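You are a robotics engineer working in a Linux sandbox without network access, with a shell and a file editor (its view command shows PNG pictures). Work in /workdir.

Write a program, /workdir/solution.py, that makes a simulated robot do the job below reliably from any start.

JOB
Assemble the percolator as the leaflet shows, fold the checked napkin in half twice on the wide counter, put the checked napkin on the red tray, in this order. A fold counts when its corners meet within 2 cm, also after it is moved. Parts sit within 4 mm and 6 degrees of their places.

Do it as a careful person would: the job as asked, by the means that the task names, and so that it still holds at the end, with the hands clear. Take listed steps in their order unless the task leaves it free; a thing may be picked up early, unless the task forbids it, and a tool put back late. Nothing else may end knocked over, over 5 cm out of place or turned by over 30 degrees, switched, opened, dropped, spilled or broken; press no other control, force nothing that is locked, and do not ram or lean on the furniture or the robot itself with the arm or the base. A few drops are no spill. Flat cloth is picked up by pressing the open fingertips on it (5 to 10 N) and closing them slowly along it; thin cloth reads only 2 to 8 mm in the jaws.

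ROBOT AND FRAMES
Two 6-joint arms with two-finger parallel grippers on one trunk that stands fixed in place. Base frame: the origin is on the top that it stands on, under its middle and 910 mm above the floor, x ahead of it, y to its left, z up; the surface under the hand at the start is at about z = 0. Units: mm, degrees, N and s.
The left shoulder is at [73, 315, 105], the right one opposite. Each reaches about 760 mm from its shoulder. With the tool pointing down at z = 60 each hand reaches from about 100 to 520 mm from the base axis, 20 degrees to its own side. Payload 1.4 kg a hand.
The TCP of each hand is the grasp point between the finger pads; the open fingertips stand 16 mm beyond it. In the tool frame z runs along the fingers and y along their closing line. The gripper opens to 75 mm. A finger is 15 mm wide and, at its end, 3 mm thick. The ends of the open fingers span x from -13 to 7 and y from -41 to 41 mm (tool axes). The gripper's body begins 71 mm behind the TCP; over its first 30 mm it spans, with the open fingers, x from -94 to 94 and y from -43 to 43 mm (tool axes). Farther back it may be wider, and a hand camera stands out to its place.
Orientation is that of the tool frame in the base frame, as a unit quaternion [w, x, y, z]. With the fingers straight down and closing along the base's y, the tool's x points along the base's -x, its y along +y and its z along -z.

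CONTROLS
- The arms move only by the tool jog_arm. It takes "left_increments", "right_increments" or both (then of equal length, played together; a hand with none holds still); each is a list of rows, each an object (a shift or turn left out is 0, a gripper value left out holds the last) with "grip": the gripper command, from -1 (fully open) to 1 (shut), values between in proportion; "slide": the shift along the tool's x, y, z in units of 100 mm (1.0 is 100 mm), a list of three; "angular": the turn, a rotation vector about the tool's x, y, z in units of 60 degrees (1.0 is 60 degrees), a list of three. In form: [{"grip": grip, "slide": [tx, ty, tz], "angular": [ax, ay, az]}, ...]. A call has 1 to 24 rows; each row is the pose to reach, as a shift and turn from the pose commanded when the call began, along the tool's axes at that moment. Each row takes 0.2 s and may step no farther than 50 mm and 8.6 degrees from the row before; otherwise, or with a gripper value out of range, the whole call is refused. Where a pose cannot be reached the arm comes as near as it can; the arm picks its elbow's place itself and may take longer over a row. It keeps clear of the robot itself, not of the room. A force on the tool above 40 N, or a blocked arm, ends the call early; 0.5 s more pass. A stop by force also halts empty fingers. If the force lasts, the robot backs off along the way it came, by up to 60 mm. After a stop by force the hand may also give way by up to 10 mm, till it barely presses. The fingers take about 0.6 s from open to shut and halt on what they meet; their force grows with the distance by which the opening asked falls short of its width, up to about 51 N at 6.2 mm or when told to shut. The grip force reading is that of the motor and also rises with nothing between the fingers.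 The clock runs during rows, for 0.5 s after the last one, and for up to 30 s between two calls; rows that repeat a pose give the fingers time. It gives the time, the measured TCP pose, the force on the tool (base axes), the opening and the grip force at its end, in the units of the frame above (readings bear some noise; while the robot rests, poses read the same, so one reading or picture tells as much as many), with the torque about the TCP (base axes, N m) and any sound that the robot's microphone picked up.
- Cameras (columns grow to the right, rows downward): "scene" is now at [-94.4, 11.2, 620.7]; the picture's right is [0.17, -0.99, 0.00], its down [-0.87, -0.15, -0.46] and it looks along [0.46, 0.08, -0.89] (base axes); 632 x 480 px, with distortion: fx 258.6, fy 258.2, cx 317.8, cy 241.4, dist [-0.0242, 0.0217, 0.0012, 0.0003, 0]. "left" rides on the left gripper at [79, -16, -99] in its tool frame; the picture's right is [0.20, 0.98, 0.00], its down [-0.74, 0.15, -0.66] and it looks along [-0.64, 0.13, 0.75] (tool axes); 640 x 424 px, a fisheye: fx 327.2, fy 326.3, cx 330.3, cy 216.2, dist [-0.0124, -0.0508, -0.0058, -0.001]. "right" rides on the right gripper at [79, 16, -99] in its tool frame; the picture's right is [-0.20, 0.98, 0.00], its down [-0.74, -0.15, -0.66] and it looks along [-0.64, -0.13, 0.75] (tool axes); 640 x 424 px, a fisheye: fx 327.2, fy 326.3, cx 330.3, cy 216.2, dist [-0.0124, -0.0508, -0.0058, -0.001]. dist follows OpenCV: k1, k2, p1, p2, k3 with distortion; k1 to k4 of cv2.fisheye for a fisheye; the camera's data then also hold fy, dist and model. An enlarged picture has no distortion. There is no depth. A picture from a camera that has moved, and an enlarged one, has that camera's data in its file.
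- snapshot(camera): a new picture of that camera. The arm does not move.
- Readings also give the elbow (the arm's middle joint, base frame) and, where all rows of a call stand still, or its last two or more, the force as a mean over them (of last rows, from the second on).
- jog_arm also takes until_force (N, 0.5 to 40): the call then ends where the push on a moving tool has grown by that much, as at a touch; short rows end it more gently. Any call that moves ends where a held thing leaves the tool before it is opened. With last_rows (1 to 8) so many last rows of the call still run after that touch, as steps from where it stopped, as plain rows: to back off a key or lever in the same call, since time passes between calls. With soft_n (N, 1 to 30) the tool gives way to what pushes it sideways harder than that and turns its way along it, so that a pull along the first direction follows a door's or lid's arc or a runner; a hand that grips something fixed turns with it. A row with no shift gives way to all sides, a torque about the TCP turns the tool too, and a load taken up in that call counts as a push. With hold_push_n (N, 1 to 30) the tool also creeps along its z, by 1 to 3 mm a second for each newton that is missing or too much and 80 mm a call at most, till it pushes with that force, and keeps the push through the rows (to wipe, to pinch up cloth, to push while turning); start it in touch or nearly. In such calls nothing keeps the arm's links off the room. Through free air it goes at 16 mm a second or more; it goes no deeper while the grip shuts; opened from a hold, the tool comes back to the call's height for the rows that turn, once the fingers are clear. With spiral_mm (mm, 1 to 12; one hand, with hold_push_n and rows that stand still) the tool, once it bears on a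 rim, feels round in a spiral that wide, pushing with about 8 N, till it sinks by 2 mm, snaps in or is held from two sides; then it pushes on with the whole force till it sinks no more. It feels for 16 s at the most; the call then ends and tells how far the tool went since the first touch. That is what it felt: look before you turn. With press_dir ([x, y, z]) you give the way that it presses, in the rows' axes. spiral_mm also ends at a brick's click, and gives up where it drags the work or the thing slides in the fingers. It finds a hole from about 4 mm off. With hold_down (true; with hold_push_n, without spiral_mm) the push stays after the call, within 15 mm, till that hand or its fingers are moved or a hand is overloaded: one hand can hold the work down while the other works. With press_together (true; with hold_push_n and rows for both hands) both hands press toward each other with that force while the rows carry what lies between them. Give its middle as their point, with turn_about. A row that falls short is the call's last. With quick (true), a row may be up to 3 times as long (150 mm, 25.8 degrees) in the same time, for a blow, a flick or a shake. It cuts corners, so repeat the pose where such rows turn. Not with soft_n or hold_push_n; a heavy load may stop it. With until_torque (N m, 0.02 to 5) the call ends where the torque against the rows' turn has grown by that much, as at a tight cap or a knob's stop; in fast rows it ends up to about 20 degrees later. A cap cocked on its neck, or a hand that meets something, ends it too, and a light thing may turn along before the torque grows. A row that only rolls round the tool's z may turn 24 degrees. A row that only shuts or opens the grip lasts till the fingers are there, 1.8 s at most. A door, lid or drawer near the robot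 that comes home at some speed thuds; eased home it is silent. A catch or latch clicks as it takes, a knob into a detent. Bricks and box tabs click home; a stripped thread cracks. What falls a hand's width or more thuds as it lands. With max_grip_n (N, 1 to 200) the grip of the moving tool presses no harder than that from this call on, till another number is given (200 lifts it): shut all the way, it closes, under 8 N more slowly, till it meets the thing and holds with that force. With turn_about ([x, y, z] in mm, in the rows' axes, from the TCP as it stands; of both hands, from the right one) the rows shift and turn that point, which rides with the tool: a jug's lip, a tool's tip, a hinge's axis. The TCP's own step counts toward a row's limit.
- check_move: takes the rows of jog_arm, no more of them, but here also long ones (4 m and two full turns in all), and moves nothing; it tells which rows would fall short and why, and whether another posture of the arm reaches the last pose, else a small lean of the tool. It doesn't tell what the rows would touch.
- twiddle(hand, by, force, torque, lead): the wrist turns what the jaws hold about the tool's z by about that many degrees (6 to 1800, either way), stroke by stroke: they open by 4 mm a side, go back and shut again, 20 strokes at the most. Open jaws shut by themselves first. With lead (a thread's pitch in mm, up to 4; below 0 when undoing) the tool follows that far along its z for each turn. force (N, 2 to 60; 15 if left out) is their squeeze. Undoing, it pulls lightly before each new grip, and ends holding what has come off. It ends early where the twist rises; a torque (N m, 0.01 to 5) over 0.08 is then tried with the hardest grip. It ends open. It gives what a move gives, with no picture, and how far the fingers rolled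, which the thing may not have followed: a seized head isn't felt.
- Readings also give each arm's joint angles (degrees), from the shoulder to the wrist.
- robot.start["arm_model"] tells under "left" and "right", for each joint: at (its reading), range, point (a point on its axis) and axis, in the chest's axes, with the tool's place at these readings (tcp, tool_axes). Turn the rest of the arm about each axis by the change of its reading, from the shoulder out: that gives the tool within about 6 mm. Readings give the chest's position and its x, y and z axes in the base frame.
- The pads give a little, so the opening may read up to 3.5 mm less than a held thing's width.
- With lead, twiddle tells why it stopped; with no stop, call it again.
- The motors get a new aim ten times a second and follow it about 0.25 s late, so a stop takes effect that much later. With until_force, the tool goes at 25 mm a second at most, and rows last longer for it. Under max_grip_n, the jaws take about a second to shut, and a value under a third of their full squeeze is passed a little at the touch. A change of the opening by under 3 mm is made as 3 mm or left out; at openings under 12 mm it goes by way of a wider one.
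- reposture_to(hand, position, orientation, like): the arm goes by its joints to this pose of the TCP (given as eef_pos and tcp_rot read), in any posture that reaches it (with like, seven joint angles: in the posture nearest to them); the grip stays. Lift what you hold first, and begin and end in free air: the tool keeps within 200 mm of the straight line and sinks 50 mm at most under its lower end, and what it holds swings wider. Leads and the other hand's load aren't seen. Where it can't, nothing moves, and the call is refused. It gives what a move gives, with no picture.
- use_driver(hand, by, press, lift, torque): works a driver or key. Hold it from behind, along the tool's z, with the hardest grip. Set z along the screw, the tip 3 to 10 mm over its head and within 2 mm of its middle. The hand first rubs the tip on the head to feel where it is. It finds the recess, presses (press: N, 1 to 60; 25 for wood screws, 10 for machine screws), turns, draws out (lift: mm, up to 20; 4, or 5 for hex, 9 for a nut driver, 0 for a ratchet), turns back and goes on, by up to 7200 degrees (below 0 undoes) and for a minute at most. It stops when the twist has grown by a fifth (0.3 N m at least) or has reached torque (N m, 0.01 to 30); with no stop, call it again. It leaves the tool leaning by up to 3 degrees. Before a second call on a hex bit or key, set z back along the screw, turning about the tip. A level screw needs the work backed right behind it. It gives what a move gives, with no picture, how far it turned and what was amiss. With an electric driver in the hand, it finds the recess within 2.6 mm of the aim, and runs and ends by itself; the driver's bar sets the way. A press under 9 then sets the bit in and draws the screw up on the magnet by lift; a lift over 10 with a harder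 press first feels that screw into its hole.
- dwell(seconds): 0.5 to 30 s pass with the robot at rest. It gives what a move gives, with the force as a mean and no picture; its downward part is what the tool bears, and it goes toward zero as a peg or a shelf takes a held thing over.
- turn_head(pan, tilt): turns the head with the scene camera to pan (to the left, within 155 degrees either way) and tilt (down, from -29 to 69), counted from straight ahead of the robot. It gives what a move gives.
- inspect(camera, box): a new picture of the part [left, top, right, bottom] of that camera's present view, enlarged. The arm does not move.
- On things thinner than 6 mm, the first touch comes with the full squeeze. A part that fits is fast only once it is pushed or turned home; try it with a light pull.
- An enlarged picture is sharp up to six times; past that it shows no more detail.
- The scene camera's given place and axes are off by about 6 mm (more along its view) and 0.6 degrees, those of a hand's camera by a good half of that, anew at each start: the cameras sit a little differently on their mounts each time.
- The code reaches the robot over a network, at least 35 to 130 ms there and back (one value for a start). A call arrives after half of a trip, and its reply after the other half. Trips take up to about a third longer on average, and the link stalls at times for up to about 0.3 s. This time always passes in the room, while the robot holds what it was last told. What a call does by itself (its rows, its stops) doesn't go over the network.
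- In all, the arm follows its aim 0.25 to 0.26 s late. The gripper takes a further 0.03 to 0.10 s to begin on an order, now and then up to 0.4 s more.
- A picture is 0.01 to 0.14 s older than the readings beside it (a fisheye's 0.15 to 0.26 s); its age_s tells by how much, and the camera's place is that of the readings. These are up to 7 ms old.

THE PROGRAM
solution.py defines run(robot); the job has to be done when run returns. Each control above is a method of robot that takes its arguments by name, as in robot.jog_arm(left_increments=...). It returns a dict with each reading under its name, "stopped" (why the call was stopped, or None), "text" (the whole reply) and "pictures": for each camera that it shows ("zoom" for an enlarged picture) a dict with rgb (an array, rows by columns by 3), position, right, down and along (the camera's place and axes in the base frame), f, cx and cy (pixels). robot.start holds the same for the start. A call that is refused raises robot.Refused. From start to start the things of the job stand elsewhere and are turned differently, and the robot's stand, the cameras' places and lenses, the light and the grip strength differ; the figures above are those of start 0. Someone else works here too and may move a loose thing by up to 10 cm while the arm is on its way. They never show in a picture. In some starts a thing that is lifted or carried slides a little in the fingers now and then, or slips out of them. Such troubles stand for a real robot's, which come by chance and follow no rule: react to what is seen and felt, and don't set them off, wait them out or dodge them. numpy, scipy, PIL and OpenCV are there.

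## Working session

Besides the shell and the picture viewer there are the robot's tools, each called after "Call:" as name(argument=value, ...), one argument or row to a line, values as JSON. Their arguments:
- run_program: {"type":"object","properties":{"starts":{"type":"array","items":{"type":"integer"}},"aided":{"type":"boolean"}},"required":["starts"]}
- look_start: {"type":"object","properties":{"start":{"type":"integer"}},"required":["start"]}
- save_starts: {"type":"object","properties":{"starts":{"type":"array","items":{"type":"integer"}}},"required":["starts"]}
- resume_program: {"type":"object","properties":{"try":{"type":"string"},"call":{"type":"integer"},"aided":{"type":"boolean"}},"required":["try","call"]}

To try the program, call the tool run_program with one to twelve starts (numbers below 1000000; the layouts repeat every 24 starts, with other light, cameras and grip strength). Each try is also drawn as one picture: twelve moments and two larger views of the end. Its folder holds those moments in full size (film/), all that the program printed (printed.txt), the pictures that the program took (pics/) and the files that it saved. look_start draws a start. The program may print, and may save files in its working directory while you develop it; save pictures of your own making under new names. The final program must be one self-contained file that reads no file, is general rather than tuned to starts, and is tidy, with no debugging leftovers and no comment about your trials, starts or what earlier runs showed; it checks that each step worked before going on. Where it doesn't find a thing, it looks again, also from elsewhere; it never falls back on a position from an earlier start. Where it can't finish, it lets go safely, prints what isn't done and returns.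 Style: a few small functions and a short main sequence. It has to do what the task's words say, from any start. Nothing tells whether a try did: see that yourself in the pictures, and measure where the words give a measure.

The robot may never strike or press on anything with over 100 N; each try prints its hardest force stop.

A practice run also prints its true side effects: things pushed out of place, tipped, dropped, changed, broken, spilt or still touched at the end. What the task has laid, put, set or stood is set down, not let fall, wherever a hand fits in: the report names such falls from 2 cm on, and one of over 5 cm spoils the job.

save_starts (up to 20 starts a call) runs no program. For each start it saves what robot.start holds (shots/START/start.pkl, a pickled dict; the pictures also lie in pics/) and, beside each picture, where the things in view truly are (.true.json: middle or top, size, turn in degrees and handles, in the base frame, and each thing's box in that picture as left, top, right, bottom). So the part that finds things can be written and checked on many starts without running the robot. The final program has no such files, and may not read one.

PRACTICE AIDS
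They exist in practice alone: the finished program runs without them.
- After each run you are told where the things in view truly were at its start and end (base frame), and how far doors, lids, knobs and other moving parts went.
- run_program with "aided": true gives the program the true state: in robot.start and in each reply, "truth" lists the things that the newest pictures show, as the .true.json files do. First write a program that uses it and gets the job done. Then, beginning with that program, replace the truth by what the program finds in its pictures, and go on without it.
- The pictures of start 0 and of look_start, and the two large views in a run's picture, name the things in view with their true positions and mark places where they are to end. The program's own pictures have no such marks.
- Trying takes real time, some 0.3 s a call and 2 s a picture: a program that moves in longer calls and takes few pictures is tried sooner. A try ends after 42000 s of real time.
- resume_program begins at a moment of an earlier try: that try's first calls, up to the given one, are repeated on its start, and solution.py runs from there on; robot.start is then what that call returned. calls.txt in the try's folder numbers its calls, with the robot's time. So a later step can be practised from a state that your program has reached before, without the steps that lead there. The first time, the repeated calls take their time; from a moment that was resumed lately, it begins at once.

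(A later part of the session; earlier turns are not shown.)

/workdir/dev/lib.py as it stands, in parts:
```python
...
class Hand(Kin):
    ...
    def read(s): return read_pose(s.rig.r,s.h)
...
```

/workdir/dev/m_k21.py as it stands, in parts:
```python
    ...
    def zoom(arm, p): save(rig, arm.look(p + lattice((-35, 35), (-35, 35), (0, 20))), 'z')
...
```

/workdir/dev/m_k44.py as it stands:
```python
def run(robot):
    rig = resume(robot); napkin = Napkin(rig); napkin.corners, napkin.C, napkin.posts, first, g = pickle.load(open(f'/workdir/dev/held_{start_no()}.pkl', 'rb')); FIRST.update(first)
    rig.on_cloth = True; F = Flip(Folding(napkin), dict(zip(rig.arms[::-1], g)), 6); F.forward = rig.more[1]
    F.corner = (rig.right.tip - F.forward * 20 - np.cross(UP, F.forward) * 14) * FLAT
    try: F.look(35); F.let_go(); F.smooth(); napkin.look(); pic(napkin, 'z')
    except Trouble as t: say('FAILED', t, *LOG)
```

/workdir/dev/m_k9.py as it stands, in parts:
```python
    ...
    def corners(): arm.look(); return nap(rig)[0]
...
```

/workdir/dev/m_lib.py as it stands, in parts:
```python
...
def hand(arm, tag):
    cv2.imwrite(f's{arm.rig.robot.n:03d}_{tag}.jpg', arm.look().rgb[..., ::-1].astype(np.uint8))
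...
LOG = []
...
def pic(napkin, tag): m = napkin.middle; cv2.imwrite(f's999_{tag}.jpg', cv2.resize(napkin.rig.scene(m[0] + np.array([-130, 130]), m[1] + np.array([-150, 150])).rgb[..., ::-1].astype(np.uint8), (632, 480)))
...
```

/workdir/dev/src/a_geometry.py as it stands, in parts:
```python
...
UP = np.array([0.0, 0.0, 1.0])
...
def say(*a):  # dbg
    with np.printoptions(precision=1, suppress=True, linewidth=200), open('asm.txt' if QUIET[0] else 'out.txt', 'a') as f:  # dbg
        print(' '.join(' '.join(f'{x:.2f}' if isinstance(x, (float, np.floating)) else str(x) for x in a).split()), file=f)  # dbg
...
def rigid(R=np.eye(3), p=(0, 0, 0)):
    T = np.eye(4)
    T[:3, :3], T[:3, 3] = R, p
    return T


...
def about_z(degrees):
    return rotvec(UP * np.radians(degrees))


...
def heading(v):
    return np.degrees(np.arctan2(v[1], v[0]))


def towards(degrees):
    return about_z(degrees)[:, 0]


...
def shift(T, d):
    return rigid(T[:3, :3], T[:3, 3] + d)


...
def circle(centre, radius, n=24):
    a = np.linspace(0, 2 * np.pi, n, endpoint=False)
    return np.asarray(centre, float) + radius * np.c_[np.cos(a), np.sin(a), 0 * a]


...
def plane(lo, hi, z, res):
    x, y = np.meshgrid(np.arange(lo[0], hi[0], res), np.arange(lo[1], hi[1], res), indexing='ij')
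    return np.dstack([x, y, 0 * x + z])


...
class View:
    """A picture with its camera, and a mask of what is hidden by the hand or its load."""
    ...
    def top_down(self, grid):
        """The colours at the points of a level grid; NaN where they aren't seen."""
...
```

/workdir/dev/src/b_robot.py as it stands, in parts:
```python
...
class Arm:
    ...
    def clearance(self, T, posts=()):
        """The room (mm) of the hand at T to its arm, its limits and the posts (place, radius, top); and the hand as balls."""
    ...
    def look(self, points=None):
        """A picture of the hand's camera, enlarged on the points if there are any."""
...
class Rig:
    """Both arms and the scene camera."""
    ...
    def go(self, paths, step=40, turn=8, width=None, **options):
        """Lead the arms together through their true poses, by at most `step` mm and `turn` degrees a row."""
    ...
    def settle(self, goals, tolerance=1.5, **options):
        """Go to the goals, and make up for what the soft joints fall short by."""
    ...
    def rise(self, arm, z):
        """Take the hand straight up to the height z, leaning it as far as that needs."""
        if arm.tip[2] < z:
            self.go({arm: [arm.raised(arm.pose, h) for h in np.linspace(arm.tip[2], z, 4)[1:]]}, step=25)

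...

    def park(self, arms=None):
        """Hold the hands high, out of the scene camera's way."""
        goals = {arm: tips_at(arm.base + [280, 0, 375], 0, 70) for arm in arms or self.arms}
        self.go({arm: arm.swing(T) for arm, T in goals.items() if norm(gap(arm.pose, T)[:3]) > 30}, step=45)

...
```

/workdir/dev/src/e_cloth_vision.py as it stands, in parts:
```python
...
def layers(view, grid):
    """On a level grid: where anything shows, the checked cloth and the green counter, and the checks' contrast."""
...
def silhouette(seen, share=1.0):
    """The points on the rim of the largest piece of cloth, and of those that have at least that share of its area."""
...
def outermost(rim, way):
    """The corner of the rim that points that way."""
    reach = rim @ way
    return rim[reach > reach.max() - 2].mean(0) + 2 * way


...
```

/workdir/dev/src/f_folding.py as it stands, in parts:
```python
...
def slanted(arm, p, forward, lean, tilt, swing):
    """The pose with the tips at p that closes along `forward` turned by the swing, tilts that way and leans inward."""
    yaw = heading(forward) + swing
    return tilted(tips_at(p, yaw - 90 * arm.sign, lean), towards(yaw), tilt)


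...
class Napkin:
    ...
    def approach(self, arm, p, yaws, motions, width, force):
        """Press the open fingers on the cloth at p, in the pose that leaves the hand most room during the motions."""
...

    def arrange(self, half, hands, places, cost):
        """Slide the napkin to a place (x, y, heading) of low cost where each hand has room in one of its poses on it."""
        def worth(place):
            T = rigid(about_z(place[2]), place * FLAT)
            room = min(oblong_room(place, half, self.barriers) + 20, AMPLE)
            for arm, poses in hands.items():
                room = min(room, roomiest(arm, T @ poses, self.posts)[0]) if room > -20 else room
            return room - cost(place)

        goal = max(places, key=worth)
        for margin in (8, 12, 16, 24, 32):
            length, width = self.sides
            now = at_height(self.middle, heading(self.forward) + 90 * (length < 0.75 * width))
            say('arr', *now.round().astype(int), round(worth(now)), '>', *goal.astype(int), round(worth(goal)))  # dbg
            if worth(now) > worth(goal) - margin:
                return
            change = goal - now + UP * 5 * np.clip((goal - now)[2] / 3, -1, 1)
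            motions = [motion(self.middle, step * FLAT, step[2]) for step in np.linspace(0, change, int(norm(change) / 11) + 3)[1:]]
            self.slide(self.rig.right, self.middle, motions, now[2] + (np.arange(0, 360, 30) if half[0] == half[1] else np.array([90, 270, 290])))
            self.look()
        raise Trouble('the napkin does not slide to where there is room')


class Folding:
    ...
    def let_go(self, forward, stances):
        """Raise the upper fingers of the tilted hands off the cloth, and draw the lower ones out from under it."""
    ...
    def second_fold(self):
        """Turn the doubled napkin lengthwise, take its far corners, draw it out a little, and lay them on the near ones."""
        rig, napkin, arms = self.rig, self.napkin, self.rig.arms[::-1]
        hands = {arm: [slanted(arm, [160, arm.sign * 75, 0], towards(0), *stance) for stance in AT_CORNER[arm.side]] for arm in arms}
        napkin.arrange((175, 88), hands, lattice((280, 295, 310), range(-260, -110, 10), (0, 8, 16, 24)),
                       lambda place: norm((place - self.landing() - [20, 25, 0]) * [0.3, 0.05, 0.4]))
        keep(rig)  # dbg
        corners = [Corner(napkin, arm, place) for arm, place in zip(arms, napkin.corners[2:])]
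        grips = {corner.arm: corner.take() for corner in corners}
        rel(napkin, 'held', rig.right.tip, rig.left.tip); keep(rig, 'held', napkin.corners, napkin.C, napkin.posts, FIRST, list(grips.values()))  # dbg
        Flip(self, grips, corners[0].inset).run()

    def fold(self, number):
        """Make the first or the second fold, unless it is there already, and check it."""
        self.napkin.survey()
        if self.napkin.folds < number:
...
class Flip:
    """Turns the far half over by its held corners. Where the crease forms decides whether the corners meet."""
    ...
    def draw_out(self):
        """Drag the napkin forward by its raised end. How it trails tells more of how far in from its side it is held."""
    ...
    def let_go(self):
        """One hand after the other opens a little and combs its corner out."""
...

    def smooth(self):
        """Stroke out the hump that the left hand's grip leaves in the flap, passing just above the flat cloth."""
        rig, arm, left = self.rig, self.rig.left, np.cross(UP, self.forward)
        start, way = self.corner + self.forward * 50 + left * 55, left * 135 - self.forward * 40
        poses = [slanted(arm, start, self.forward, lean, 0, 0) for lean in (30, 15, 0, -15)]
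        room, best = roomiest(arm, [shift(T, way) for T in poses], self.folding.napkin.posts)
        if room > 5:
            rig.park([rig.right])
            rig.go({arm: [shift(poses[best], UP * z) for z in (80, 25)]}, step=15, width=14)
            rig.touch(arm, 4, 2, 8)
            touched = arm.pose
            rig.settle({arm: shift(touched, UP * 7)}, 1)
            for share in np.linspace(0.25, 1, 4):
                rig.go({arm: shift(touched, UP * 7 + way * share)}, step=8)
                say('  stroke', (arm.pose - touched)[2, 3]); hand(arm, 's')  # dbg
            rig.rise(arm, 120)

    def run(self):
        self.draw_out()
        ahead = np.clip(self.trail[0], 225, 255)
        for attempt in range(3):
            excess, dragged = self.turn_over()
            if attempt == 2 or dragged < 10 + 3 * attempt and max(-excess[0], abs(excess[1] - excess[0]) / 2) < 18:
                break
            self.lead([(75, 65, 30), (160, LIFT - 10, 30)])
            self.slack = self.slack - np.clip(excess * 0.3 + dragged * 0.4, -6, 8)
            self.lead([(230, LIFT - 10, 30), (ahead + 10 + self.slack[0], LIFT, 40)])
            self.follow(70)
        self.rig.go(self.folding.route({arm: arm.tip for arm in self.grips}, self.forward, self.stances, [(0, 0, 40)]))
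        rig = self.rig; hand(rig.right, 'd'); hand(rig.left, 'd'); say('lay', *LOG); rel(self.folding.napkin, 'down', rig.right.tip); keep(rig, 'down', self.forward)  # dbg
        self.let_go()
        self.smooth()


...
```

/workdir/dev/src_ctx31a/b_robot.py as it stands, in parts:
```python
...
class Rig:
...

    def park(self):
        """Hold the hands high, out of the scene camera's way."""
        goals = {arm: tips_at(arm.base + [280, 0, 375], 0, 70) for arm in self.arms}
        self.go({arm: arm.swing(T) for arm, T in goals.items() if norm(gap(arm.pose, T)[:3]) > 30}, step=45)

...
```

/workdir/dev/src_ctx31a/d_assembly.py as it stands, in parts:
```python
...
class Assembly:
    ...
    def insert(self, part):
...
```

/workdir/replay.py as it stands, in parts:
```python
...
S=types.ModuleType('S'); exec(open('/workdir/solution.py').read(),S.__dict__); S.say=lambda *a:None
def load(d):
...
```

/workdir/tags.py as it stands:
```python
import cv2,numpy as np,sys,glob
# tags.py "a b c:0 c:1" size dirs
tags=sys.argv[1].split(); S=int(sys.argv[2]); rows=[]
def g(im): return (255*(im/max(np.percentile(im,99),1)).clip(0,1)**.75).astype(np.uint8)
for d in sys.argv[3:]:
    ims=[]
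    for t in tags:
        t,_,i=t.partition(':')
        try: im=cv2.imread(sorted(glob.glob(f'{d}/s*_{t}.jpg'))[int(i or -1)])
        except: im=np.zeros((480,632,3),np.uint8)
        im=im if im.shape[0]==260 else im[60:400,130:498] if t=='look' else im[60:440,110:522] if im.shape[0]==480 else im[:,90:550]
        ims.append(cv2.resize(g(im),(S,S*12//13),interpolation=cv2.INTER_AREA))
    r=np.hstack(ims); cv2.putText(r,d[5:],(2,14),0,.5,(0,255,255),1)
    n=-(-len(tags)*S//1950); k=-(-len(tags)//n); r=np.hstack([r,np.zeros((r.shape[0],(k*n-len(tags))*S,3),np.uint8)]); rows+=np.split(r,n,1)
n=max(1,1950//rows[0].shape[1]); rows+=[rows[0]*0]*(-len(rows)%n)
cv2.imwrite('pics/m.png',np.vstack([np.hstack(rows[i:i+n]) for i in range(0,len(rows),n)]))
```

Call:
resume_program(
  try="184_start192",
  call=246,
  aided=true,
)

```text
start 192: the program ran to its end; ended at 341 s after 11 calls; force stops 0; side effects: none; picture: runs/191_start192/film.png
truly, at the start (base frame, mm): percolator middle [365.0, 108.0, 58.0], turned 176.0 degrees; pump stem middle [224.0, 380.0, 56.0], turned 122.0 degrees; coil spring middle [305.0, 354.0, 12.0], turned 122.0 degrees; coffee strainer middle [285.0, 269.0, 22.0], turned 122.0 degrees; spreader disc middle [397.0, 338.0, 10.0], turned 122.0 degrees; percolator lid middle [326.0, 440.0, 24.0], turned 122.0 degrees; checked napkin middle [422.0, -206.0, 0.0], its own corners [[238.0, -36.0, 1.0], [255.0, -379.0, 1.0], [597.0, -368.0, 1.0], [579.0, -26.0, 1.0]], 100% lying open; wide counter top [400.0, 70.0, 0.0], turned -90.0 degrees; red tray top [307.0, 360.0, 4.0], turned 122.0 degrees; red tray middle [307.0, 360.0, 6.0], turned 122.0 degrees; microwave door middle [481.0, -493.0, 144.0], turned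 to 0.0 degrees (shut 0.0, open 100.0); microwave time dial middle [236.0, -468.0, 149.0], turned to 0.0 degrees (shut 0.0, open 330.0); microwave stop button middle [258.0, -477.0, 47.0], slid to -0.0 (shut 0.0, open 2.0); microwave start button middle [214.0, -477.0, 47.0], slid to -0.0 (shut 0.0, open 2.0); orange t-shirt middle [195.0, 794.0, 2.0], its own corners (two of the hem, then the upper outer ends) [[362.0, 1025.0, 2.0], [29.0, 1025.0, 2.0], [-57.0, 679.0, 3.0], [447.0, 679.0, 3.0]], the middle of its top edge [195.0, 591.0, 2.0], 100% lying open; microwave turntable middle [472.0, -663.0, 49.0], turned to 0.0 degrees (shut 0.0, open 90.0)
truly, at the end (base frame, mm): percolator middle [365.0, 108.0, 58.0], turned 176.0 degrees; pump stem middle [224.0, 380.0, 56.0], turned 122.0 degrees; coil spring middle [305.0, 354.0, 12.0], turned 122.0 degrees; coffee strainer middle [285.0, 269.0, 22.0], turned 122.0 degrees; spreader disc middle [397.0, 338.0, 10.0], turned 122.0 degrees; percolator lid middle [326.0, 440.0, 24.0], turned 122.0 degrees; checked napkin middle [329.0, -187.0, 6.0], its own corners [[243.0, -251.0, 7.0], [247.0, -254.0, 1.0], [241.0, -251.0, 1.0], [243.0, -251.0, 14.0]], 27% lying open; wide counter top [400.0, 70.0, 0.0], turned -90.0 degrees; red tray top [307.0, 360.0, 4.0], turned 122.0 degrees; microwave time dial middle [236.0, -468.0, 149.0], turned to 0.0 degrees (shut 0.0, open 330.0); microwave door middle [481.0, -493.0, 144.0], turned to 0.0 degrees (shut 0.0, open 100.0); microwave stop button middle [258.0, -477.0, 47.0], slid to -0.0 (shut 0.0, open 2.0); microwave start button middle [214.0, -477.0, 47.0], slid to -0.0 (shut 0.0, open 2.0); red tray middle [307.0, 360.0, 6.0], turned 122.0 degrees; glass dish middle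 [425.0, -678.0, 296.0], turned 180.0 degrees
truly, parts that move: microwave door turns from 0 (shut) to 100 (open) degrees: 0 at the start, 0 to 0 on the way, 0 at the end; microwave time dial turns from 0 (shut) to 330 (open) degrees: 0 at the start, 0 to 0 on the way, 0 at the end; microwave stop button slides from 0 (shut) to 2 (open) mm: -0 at the start, -0 to -0 on the way, -0 at the end; microwave start button slides from 0 (shut) to 2 (open) mm: -0 at the start, -0 to -0 on the way, -0 at the end; microwave turntable turns from 0 (shut) to 90 (open) degrees: 0 at the start, 0 to 0 on the way, 0 at the end; toaster cancel button slides from 0 (shut) to 2 (open) mm: -0 at the start, -0 to -0 on the way, -0 at the end; toaster browning dial turns from 0 (shut) to 250 (open) degrees: 100 at the start, 100 to 100 on the way, 100 at the end
```

```bash
cd /workdir; tail -qn8 runs/19[01]_start*/out.txt | cut -c1-160; python3 tags.py "s:0 s:1 s:2 s:3 z" 300 runs/19[01]_start*
```

```text
p [-16,3,21] [-20,-1,13] [-11,-8] N [0,0]
p [-5,-2,8] [-10,-5,9] [-11,-8] N [0,-1]
touch left -0.88
stroke 4.20
stroke 7.42
stroke 8.86
stroke 7.17
look [ 373. -153.] 8 [167. 170.] gaps 11 12 1 13 10 13 [[0,-1],[4,-3],[-6,5],[1,-2]] z 19 # 25
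resumed with stored state
p [-13,11,16] [-16,14,12] [-7,-2] N [0,0]
p [-2,0,6] [-2,0,13] [-6,-2] N [33,-32]
look [ 340. -184.] -11 [173. 173.] gaps 8 6 7 7 14 13 [[-1,1],[4,-2],[-3,0],[-1,1]] z 49 # 10
```

View /workdir/pics/m.png

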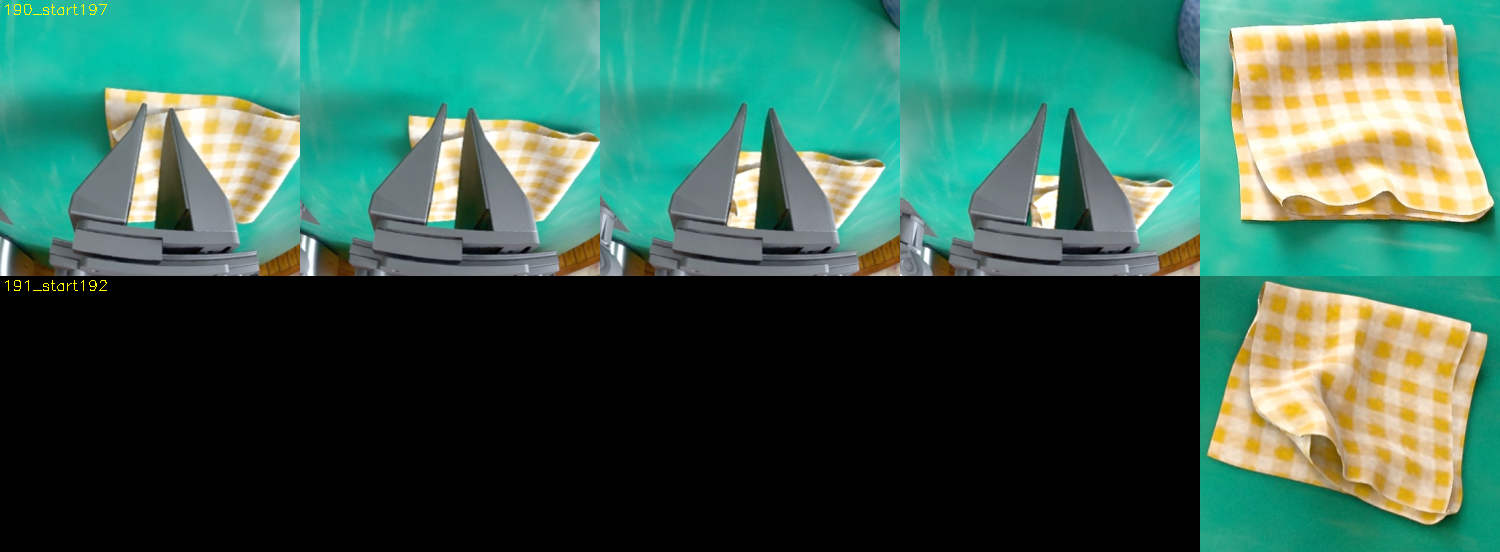

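```bash
cd /workdir && sed -n '/def clearance/,/^    def [a-b,d-z]/p' dev/src/b_robot.py | head -30; python3 - <<'E'
import pickle,sys,types,numpy as np,glob
sys.path.insert(0,'/workdir')
from replay import S
from numpy import cross
for n,c in ((192,[249,-253,0]),(197,[309,-251,0]),(203,[313,-224,0])):
    _,start=pickle.load(open(f'dev/cal_{n}.pkl','rb')); rig=S.Rig(types.SimpleNamespace(start=start)); posts=pickle.load(open(f'dev/held_{n}.pkl','rb'))[2]; f,=pickle.load(open(f'dev/down_{n}.pkl','rb')); l=cross(S.UP,f)
    print(n,round(S.heading(f)),[[round(rig.left.clearance(S.slanted(rig.left,c+f*a+l*b,f,lean,0,0),posts)[0]) for lean in (30,15,0,-15)] for a,b in((50,55),(20,160),(10,190))])
E
grep -n "" runs/190_start197/calls.txt | tail -22 | cut -d: -f2 | tr '\n' ';'; ls runs/190_start197/film
```

```text
    def clearance(self, T, posts=()):
        """The room (mm) of the hand at T to its arm, its limits and the posts (place, radius, top); and the hand as balls."""
        q, spare = self.solve(T)
        _, J, (_, shoulder, elbow, *wrist, _) = self.chain(q)
        balls = np.vstack([apply(T, HAND_BALLS[:, :3]), *wrist, apply(T, WRIST) + 60 * J[3:, 4]])
        radii = np.r_[HAND_BALLS[:, 3], 45, 42, 38]
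        link = elbow - shoulder
        along = np.clip((balls - shoulder) @ link / (link @ link), 0, 1)
        room = [norm(balls - shoulder - along[:, None] * link) - 36, np.r_[999, 999, balls[2:, 2]]]
        for place, radius, top in (*posts, (self.base, 58, 150)):
            room.append(np.hypot(np.maximum(norm((balls - place)[:, :2]) - radius, 0), np.maximum(balls[:, 2] - top, 0)))
        stretch = norm(link) + norm(wrist[0] - elbow) - norm(wrist[0] - shoulder)
        return min(np.min(room - radii), 3 * spare, 3 * stretch - 20) if spare > 2 else spare - 100, np.c_[balls, radii]

    def sensitivity(self, p):
192 -7 [[39, -199, -199, -199], [19, 40, 32, -199], [1, 18, 46, -109]]
197 2 [[39, -199, -199, -199], [-2, 18, 1, -199], [-21, -5, 25, -199]]
203 -9 [[24, -199, -199, -199], [-32, -29, -1, -199], [-32, -32, -16, -199]]
239 300.6 s jog_arm;240 304.5 s jog_arm;241 304.6 s snapshot;242 307.9 s jog_arm;243 310.9 s jog_arm;244 314.2 s jog_arm;245 316.4 s jog_arm;246 317.2 s jog_arm;247 318.2 s jog_arm;248 319.1 s jog_arm;249 320.6 s jog_arm;250 320.7 s snapshot;251 322.1 s jog_arm;252 322.2 s snapshot;253 323.8 s jog_arm;254 323.9 s snapshot;255 325.4 s jog_arm;256 325.5 s snapshot;257 327.3 s jog_arm;258 331.1 s jog_arm;259 331.2 s inspect;260 331.3 s inspect;00_294s.png
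01_294s.png
02_311s.png
03_311s.png
04_311s.png
05_311s.png
06_327s.png
07_327s.png
08_327s.png
09_327s.png
10_331s.png
11_331s.png
```

```bash
cd /workdir && python3 - <<'E'
import sys,re; sys.path.insert(0,'dev'); from ed import sub
s=open('dev/src/f_folding.py').read()
a=s.index('    def smooth(self):'); b=s.index('    def run(self):\n        self.draw_out()')
s=s[:a]+s[b:]; s=s.replace('        self.let_go()\n        self.smooth()\n','        self.let_go()\n')
open('dev/src/f_folding.py','w').write(s)
sub('b_robot.py','def park(self, arms=None):','def park(self):','in arms or self.arms}','in self.arms}')
sub('f_folding.py','''    def arrange(self, half''','''    def smooth(self):
        """Stroke humps out toward the near left corner, passing just above the cloth that lies flat."""
        rig, arm, (near_left, near_right, _, _) = self.rig, self.rig.right, self.corners
        start = near_right + 0.35 * (near_left - near_right) + self.forward * 55
        way = near_left + self.forward * 15 - start
        self.approach(arm, start, heading(way) + np.array([0, 180]), [rigid(p=way)], 24, 2)
        hovering = shift(arm.pose, UP * 7)
        rig.settle({arm: hovering}, 1)
        for share in np.linspace(0.25, 1, 4):
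            rig.go({arm: shift(hovering, way * share)}, step=8)
            LOG.append(round((arm.pose - hovering)[2, 3], 1)); hand(arm, 's')  # dbg
        say('stroke', *LOG); LOG.clear()  # dbg
        rig.rise(arm, 200)

    def arrange(self, half''','''        Flip(self, grips, corners[0].inset).run()
''','''        Flip(self, grips, corners[0].inset).run()
        napkin.look()
        with suppress(Trouble):
            napkin.smooth()
''')
s=open('dev/m_k44.py').read().replace("F.look(35); F.let_go(); F.smooth();","F.let_go(); napkin.look(); napkin.smooth();")
open('dev/m_k44.py','w').write(s)
E
python3 dev/build.py dev/m_k44.py
```

```text
1867 lines
```

Call:
resume_program(
  try="184_start192",
  call=246,
  aided=true,
)

```text
start 192: the program ran to its end; ended at 367 s after 30 calls; force stops 0; side effects: none; picture: runs/192_start192/film.png
truly, at the start (base frame, mm): percolator middle [365.0, 108.0, 58.0], turned 176.0 degrees; pump stem middle [224.0, 380.0, 56.0], turned 122.0 degrees; coil spring middle [305.0, 354.0, 12.0], turned 122.0 degrees; coffee strainer middle [285.0, 269.0, 22.0], turned 122.0 degrees; spreader disc middle [397.0, 338.0, 10.0], turned 122.0 degrees; percolator lid middle [326.0, 440.0, 24.0], turned 122.0 degrees; checked napkin middle [422.0, -206.0, 0.0], its own corners [[238.0, -36.0, 1.0], [255.0, -379.0, 1.0], [597.0, -368.0, 1.0], [579.0, -26.0, 1.0]], 100% lying open; wide counter top [400.0, 70.0, 0.0], turned -90.0 degrees; red tray top [307.0, 360.0, 4.0], turned 122.0 degrees; red tray middle [307.0, 360.0, 6.0], turned 122.0 degrees; microwave door middle [481.0, -493.0, 144.0], turned to 0.0 degrees (shut 0.0, open 100.0); microwave time dial middle [236.0, -468.0, 149.0], turned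 to 0.0 degrees (shut 0.0, open 330.0); microwave stop button middle [258.0, -477.0, 47.0], slid to -0.0 (shut 0.0, open 2.0); microwave start button middle [214.0, -477.0, 47.0], slid to -0.0 (shut 0.0, open 2.0); orange t-shirt middle [195.0, 794.0, 2.0], its own corners (two of the hem, then the upper outer ends) [[362.0, 1025.0, 2.0], [29.0, 1025.0, 2.0], [-57.0, 679.0, 3.0], [447.0, 679.0, 3.0]], the middle of its top edge [195.0, 591.0, 2.0], 100% lying open; microwave turntable middle [472.0, -663.0, 49.0], turned to 0.0 degrees (shut 0.0, open 90.0)
truly, at the end (base frame, mm): percolator middle [365.0, 108.0, 58.0], turned 176.0 degrees; pump stem middle [224.0, 380.0, 56.0], turned 122.0 degrees; coil spring middle [305.0, 354.0, 12.0], turned 122.0 degrees; coffee strainer middle [285.0, 269.0, 22.0], turned 122.0 degrees; spreader disc middle [397.0, 338.0, 10.0], turned 122.0 degrees; percolator lid middle [326.0, 440.0, 24.0], turned 122.0 degrees; checked napkin middle [328.0, -181.0, 4.0], its own corners [[242.0, -251.0, 8.0], [248.0, -250.0, 1.0], [241.0, -248.0, 1.0], [239.0, -251.0, 13.0]], 27% lying open; wide counter top [400.0, 70.0, 0.0], turned -90.0 degrees; red tray top [307.0, 360.0, 4.0], turned 122.0 degrees; microwave time dial middle [236.0, -468.0, 149.0], turned to 0.0 degrees (shut 0.0, open 330.0); microwave door middle [481.0, -493.0, 144.0], turned to 0.0 degrees (shut 0.0, open 100.0); microwave stop button middle [258.0, -477.0, 47.0], slid to -0.0 (shut 0.0, open 2.0); microwave start button middle [214.0, -477.0, 47.0], slid to -0.0 (shut 0.0, open 2.0); red tray middle [307.0, 360.0, 6.0], turned 122.0 degrees; glass dish middle [425.0, -678.0, 296.0], turned 180.0 degrees
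truly, parts that move: microwave door turns from 0 (shut) to 100 (open) degrees: 0 at the start, 0 to 0 on the way, 0 at the end; microwave time dial turns from 0 (shut) to 330 (open) degrees: 0 at the start, 0 to 0 on the way, 0 at the end; microwave stop button slides from 0 (shut) to 2 (open) mm: -0 at the start, -0 to -0 on the way, -0 at the end; microwave start button slides from 0 (shut) to 2 (open) mm: -0 at the start, -0 to -0 on the way, -0 at the end; microwave turntable turns from 0 (shut) to 90 (open) degrees: 0 at the start, 0 to 0 on the way, 0 at the end; toaster cancel button slides from 0 (shut) to 2 (open) mm: -0 at the start, -0 to -0 on the way, -0 at the end; toaster browning dial turns from 0 (shut) to 250 (open) degrees: 100 at the start, 100 to 100 on the way, 100 at the end
```

Call:
resume_program(
  try="184_start197",
  call=234,
  aided=true,
)

```text
start 197: the program ran to its end; ended at 335 s after 32 calls; force stops 0; side effects: none; picture: runs/193_start197/film.png
truly, at the start (base frame, mm): percolator middle [386.0, 98.0, 58.0], turned -168.0 degrees; pump stem middle [278.0, 461.0, 56.0], turned 86.0 degrees; coil spring middle [329.0, 393.0, 12.0], turned 86.0 degrees; coffee strainer middle [263.0, 336.0, 22.0], turned 86.0 degrees; spreader disc middle [394.0, 326.0, 10.0], turned 86.0 degrees; percolator lid middle [395.0, 450.0, 24.0], turned 86.0 degrees; checked napkin middle [353.0, -197.0, 0.0], its own corners [[136.0, -73.0, 1.0], [228.0, -403.0, 1.0], [560.0, -318.0, 1.0], [468.0, 12.0, 1.0]], 100% lying open; wide counter top [400.0, 70.0, 0.0], turned -90.0 degrees; red tray top [333.0, 397.0, 4.0], turned 86.0 degrees; red tray middle [333.0, 397.0, 6.0], turned 86.0 degrees; microwave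 door middle [481.0, -493.0, 144.0], turned to 0.0 degrees (shut 0.0, open 100.0); microwave time dial middle [236.0, -468.0, 149.0], turned to 0.0 degrees (shut 0.0, open 330.0); microwave stop button middle [258.0, -477.0, 47.0], slid to -0.0 (shut 0.0, open 2.0); orange t-shirt middle [195.0, 794.0, 2.0], its own corners (two of the hem, then the upper outer ends) [[362.0, 1025.0, 2.0], [29.0, 1025.0, 2.0], [-57.0, 679.0, 3.0], [447.0, 679.0, 3.0]], the middle of its top edge [195.0, 591.0, 2.0], 100% lying open; microwave start button middle [214.0, -477.0, 47.0], slid to -0.0 (shut 0.0, open 2.0); microwave turntable middle [472.0, -663.0, 49.0], turned to 0.0 degrees (shut 0.0, open 90.0)
truly, at the end (base frame, mm): percolator middle [386.0, 98.0, 58.0], turned -168.0 degrees; pump stem middle [278.0, 461.0, 56.0], turned 86.0 degrees; coil spring middle [329.0, 393.0, 12.0], turned 86.0 degrees; coffee strainer middle [263.0, 336.0, 22.0], turned 86.0 degrees; spreader disc middle [394.0, 326.0, 10.0], turned 86.0 degrees; percolator lid middle [395.0, 450.0, 24.0], turned 86.0 degrees; checked napkin middle [366.0, -160.0, 4.0], its own corners [[305.0, -251.0, 12.0], [309.0, -251.0, 1.0], [298.0, -244.0, 2.0], [306.0, -252.0, 12.0]], 27% lying open; red tray top [333.0, 397.0, 4.0], turned 86.0 degrees; microwave time dial middle [236.0, -468.0, 149.0], turned to 0.0 degrees (shut 0.0, open 330.0); microwave door middle [481.0, -493.0, 144.0], turned to 0.0 degrees (shut 0.0, open 100.0); microwave stop button middle [258.0, -477.0, 47.0], slid to -0.0 (shut 0.0, open 2.0); microwave start button middle [214.0, -477.0, 47.0], slid to -0.0 (shut 0.0, open 2.0); red tray middle [333.0, 397.0, 6.0], turned 86.0 degrees; glass dish middle [425.0, -678.0, 296.0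], turned 180.0 degrees
truly, parts that move: microwave door turns from 0 (shut) to 100 (open) degrees: 0 at the start, 0 to 0 on the way, 0 at the end; microwave time dial turns from 0 (shut) to 330 (open) degrees: 0 at the start, 0 to 0 on the way, 0 at the end; microwave stop button slides from 0 (shut) to 2 (open) mm: -0 at the start, -0 to -0 on the way, -0 at the end; microwave start button slides from 0 (shut) to 2 (open) mm: -0 at the start, -0 to -0 on the way, -0 at the end; microwave turntable turns from 0 (shut) to 90 (open) degrees: 0 at the start, 0 to 0 on the way, 0 at the end; toaster cancel button slides from 0 (shut) to 2 (open) mm: -0 at the start, -0 to -0 on the way, -0 at the end; toaster browning dial turns from 0 (shut) to 250 (open) degrees: 100 at the start, 100 to 100 on the way, 100 at the end
```

Call:
resume_program(
  try="184_start203",
  call=236,
  aided=true,
)

```text
start 203: the program ran to its end; ended at 352 s after 31 calls; force stops 0; side effects: none; picture: runs/194_start203/film.png
truly, at the start (base frame, mm): percolator middle [404.0, 77.0, 58.0], turned 5.0 degrees; pump stem middle [363.0, 315.0, 56.0], turned -113.0 degrees; coil spring middle [336.0, 396.0, 12.0], turned -113.0 degrees; coffee strainer middle [417.0, 429.0, 22.0], turned -113.0 degrees; spreader disc middle [295.0, 480.0, 10.0], turned -113.0 degrees; percolator lid middle [254.0, 362.0, 24.0], turned -113.0 degrees; checked napkin middle [370.0, -179.0, 0.0], its own corners [[169.0, -30.0, 1.0], [223.0, -369.0, 1.0], [562.0, -322.0, 1.0], [508.0, 17.0, 1.0]], 100% lying open; wide counter top [400.0, 70.0, 0.0], turned -90.0 degrees; red tray top [330.0, 393.0, 4.0], turned -113.0 degrees; red tray middle [330.0, 393.0, 6.0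], turned -113.0 degrees; microwave door middle [481.0, -493.0, 144.0], turned to 0.0 degrees (shut 0.0, open 100.0); microwave time dial middle [236.0, -468.0, 149.0], turned to 0.0 degrees (shut 0.0, open 330.0); microwave stop button middle [258.0, -477.0, 47.0], slid to -0.0 (shut 0.0, open 2.0); microwave start button middle [214.0, -477.0, 47.0], slid to -0.0 (shut 0.0, open 2.0); percolator leaflet middle [710.0, 234.0, 133.0], turned -89.0 degrees; microwave turntable middle [472.0, -663.0, 49.0], turned to 0.0 degrees (shut 0.0, open 90.0)
truly, at the end (base frame, mm): percolator middle [404.0, 77.0, 58.0], turned 5.0 degrees; pump stem middle [363.0, 315.0, 56.0], turned -113.0 degrees; coil spring middle [336.0, 396.0, 12.0], turned -113.0 degrees; coffee strainer middle [417.0, 429.0, 22.0], turned -113.0 degrees; spreader disc middle [295.0, 480.0, 10.0], turned -113.0 degrees; percolator lid middle [254.0, 362.0, 24.0], turned -113.0 degrees; checked napkin middle [384.0, -141.0, 5.0], its own corners [[287.0, -195.0, 1.0], [313.0, -224.0, 1.0], [307.0, -221.0, 1.0], [305.0, -223.0, 1.0]], 26% lying open; wide counter top [400.0, 70.0, 0.0], turned -90.0 degrees; red tray top [330.0, 393.0, 4.0], turned -113.0 degrees; microwave time dial middle [236.0, -468.0, 149.0], turned to 0.0 degrees (shut 0.0, open 330.0); microwave door middle [481.0, -493.0, 144.0], turned to 0.0 degrees (shut 0.0, open 100.0); microwave stop button middle [258.0, -477.0, 47.0], slid to -0.0 (shut 0.0, open 2.0); red tray middle [330.0, 393.0, 6.0], turned -113.0 degrees; microwave start button middle [214.0, -477.0, 47.0], slid to -0.0 (shut 0.0, open 2.0); glass dish middle [425.0, -678.0, 296.0], turned 180.0 degrees
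truly, parts that move: microwave door turns from 0 (shut) to 100 (open) degrees: 0 at the start, 0 to 0 on the way, 0 at the end; microwave time dial turns from 0 (shut) to 330 (open) degrees: 0 at the start, 0 to 0 on the way, 0 at the end; microwave stop button slides from 0 (shut) to 2 (open) mm: -0 at the start, -0 to -0 on the way, -0 at the end; microwave start button slides from 0 (shut) to 2 (open) mm: -0 at the start, -0 to -0 on the way, -0 at the end; microwave turntable turns from 0 (shut) to 90 (open) degrees: 0 at the start, 0 to 0 on the way, 0 at the end; toaster cancel button slides from 0 (shut) to 2 (open) mm: -0 at the start, -0 to -0 on the way, -0 at the end; toaster browning dial turns from 0 (shut) to 250 (open) degrees: 100 at the start, 100 to 100 on the way, 100 at the end
```

```bash
cd /workdir; tail -qn5 runs/19[234]_start*/out.txt | cut -c1-130; python3 tags.py "s:0 s:1 s:2 z" 240 runs/19[234]_start*
```

```text
approach right [ 306.3 -199.6] 102.45 0 62.00
cal r [ 0. -4. 5. -1. 0. -1.] 0.43 0.99
touch right 5.90
stroke 3.10 -0.10 -0.60 -0.80
look [ 340. -180.] -11 [174. 175.] gaps 9 8 6 7 15 13 [[0,-1],[5,1],[-2,2],[-3,-2]] z 24 # 29
look [ 374. -153.] 8 [166. 169.] gaps 12 9 6 13 10 14 [[-1,2],[4,-5],[-6,4],[3,-1]] z 36 # 9
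approach right [ 351.9 -181.9] 302.12 0 62.00
touch right 2.57
stroke 0.80 2.20 -1.40 0.10
look [ 372. -153.] 8 [168. 170.] gaps 12 14 1 13 11 15 [[0,-2],[4,-2],[-6,6],[1,-3]] z 18 # 31
look [ 385. -150.] -7 [169. 165.] gaps 11 9 12 7 9 4 [[2,7],[4,-3],[-2,-1],[-5,-3]] z 37 # 9
approach right [ 354.1 -171.9] 287.06 0 24.83
touch right 1.57
stroke 1.90 2.10 -0.60 -0.10
look [ 380. -151.] -8 [163. 165.] gaps 39 33 33 7 8 3 [[-19,18],[11,-7],[5,-5],[3,-7]] z 37 # 30
```

View /workdir/pics/m.png

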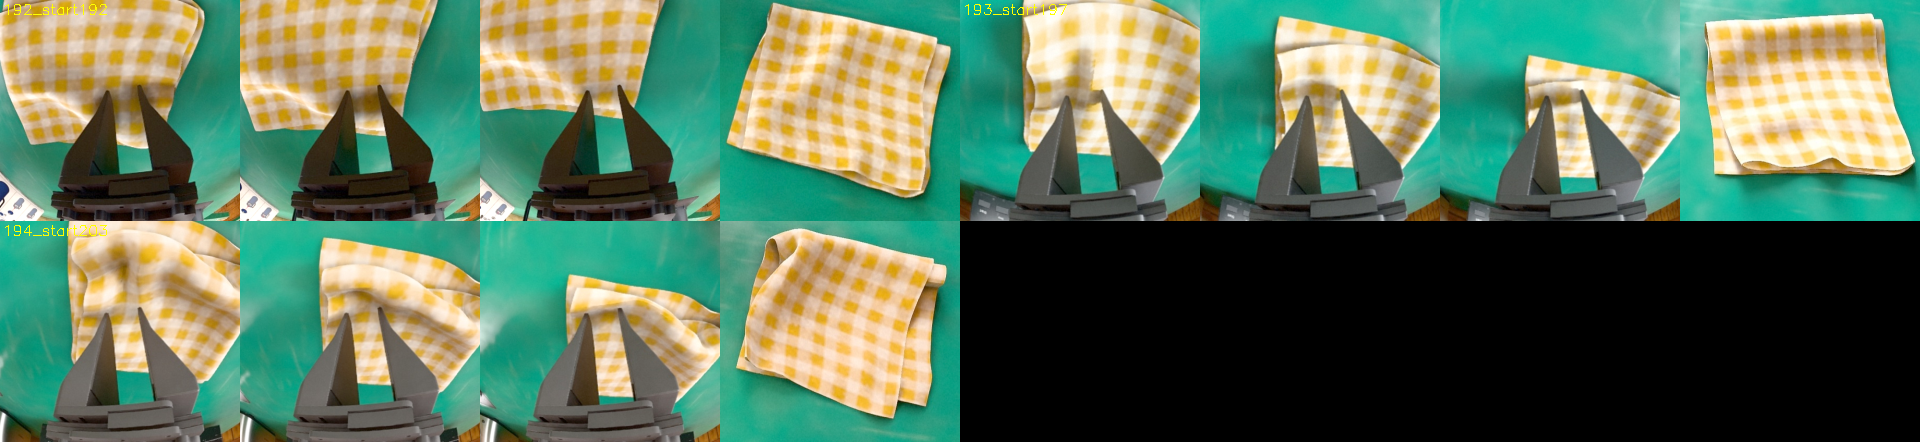

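```bash
cd /workdir; cat > km.py <<'E'
"""km.py N : top-down close-ups of the folded-edge corner pair at the end of final-build runs (needs ends/N.txt); rings 10, 20 mm"""
import sys,glob,json,ast,cv2,numpy as np
from replay import S
ims=[]
for N in sys.argv[1:]:
  for l in open(f'ends/{N}.txt'):
    n,m,c=l.split(' ',2); m=np.array([*ast.literal_eval(m),0.]); C=np.array(ast.literal_eval(c),float)[[1,2]].mean(0)*S.FLAT
    p=sorted(glob.glob(f'runs/{N}_start{n}/pics/*zoom.png'))[-1]; pic=json.load(open(p[:-4]+'.json')); pic['rgb']=cv2.imread(p)[...,::-1]; v=S.View(pic)
    h=S.heading(C-m)+135; rim=S.silhouette(S.layers(v,S.plane(m-170,m+170,6,1))); M=S.outermost(rim,S.towards(h+135))
    g=S.plane((-15,-65),(65,15),0,.25)[::-1,::-1]@S.about_z(h).T+M+S.UP*6; im=np.nan_to_num(v.top_down(g)).astype(np.float32)
    im=(im+1.5*(im-cv2.GaussianBlur(im,(0,0),5))).clip(0,255).astype(np.uint8)[...,::-1].copy()
    for r in (40,80): cv2.circle(im,(60,260),r,(255,0,0),1)
    cv2.putText(im,n,(2,18),0,.6,(0,0,0),2); ims.append(im)
n=6; ims+=[ims[0]*0]*(-len(ims)%n); cv2.imwrite('pics/m.png',np.vstack([np.hstack(ims[i:i+n]) for i in range(0,len(ims),n)]))
E
python3 km.py 186
```

```text
(no output)
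```

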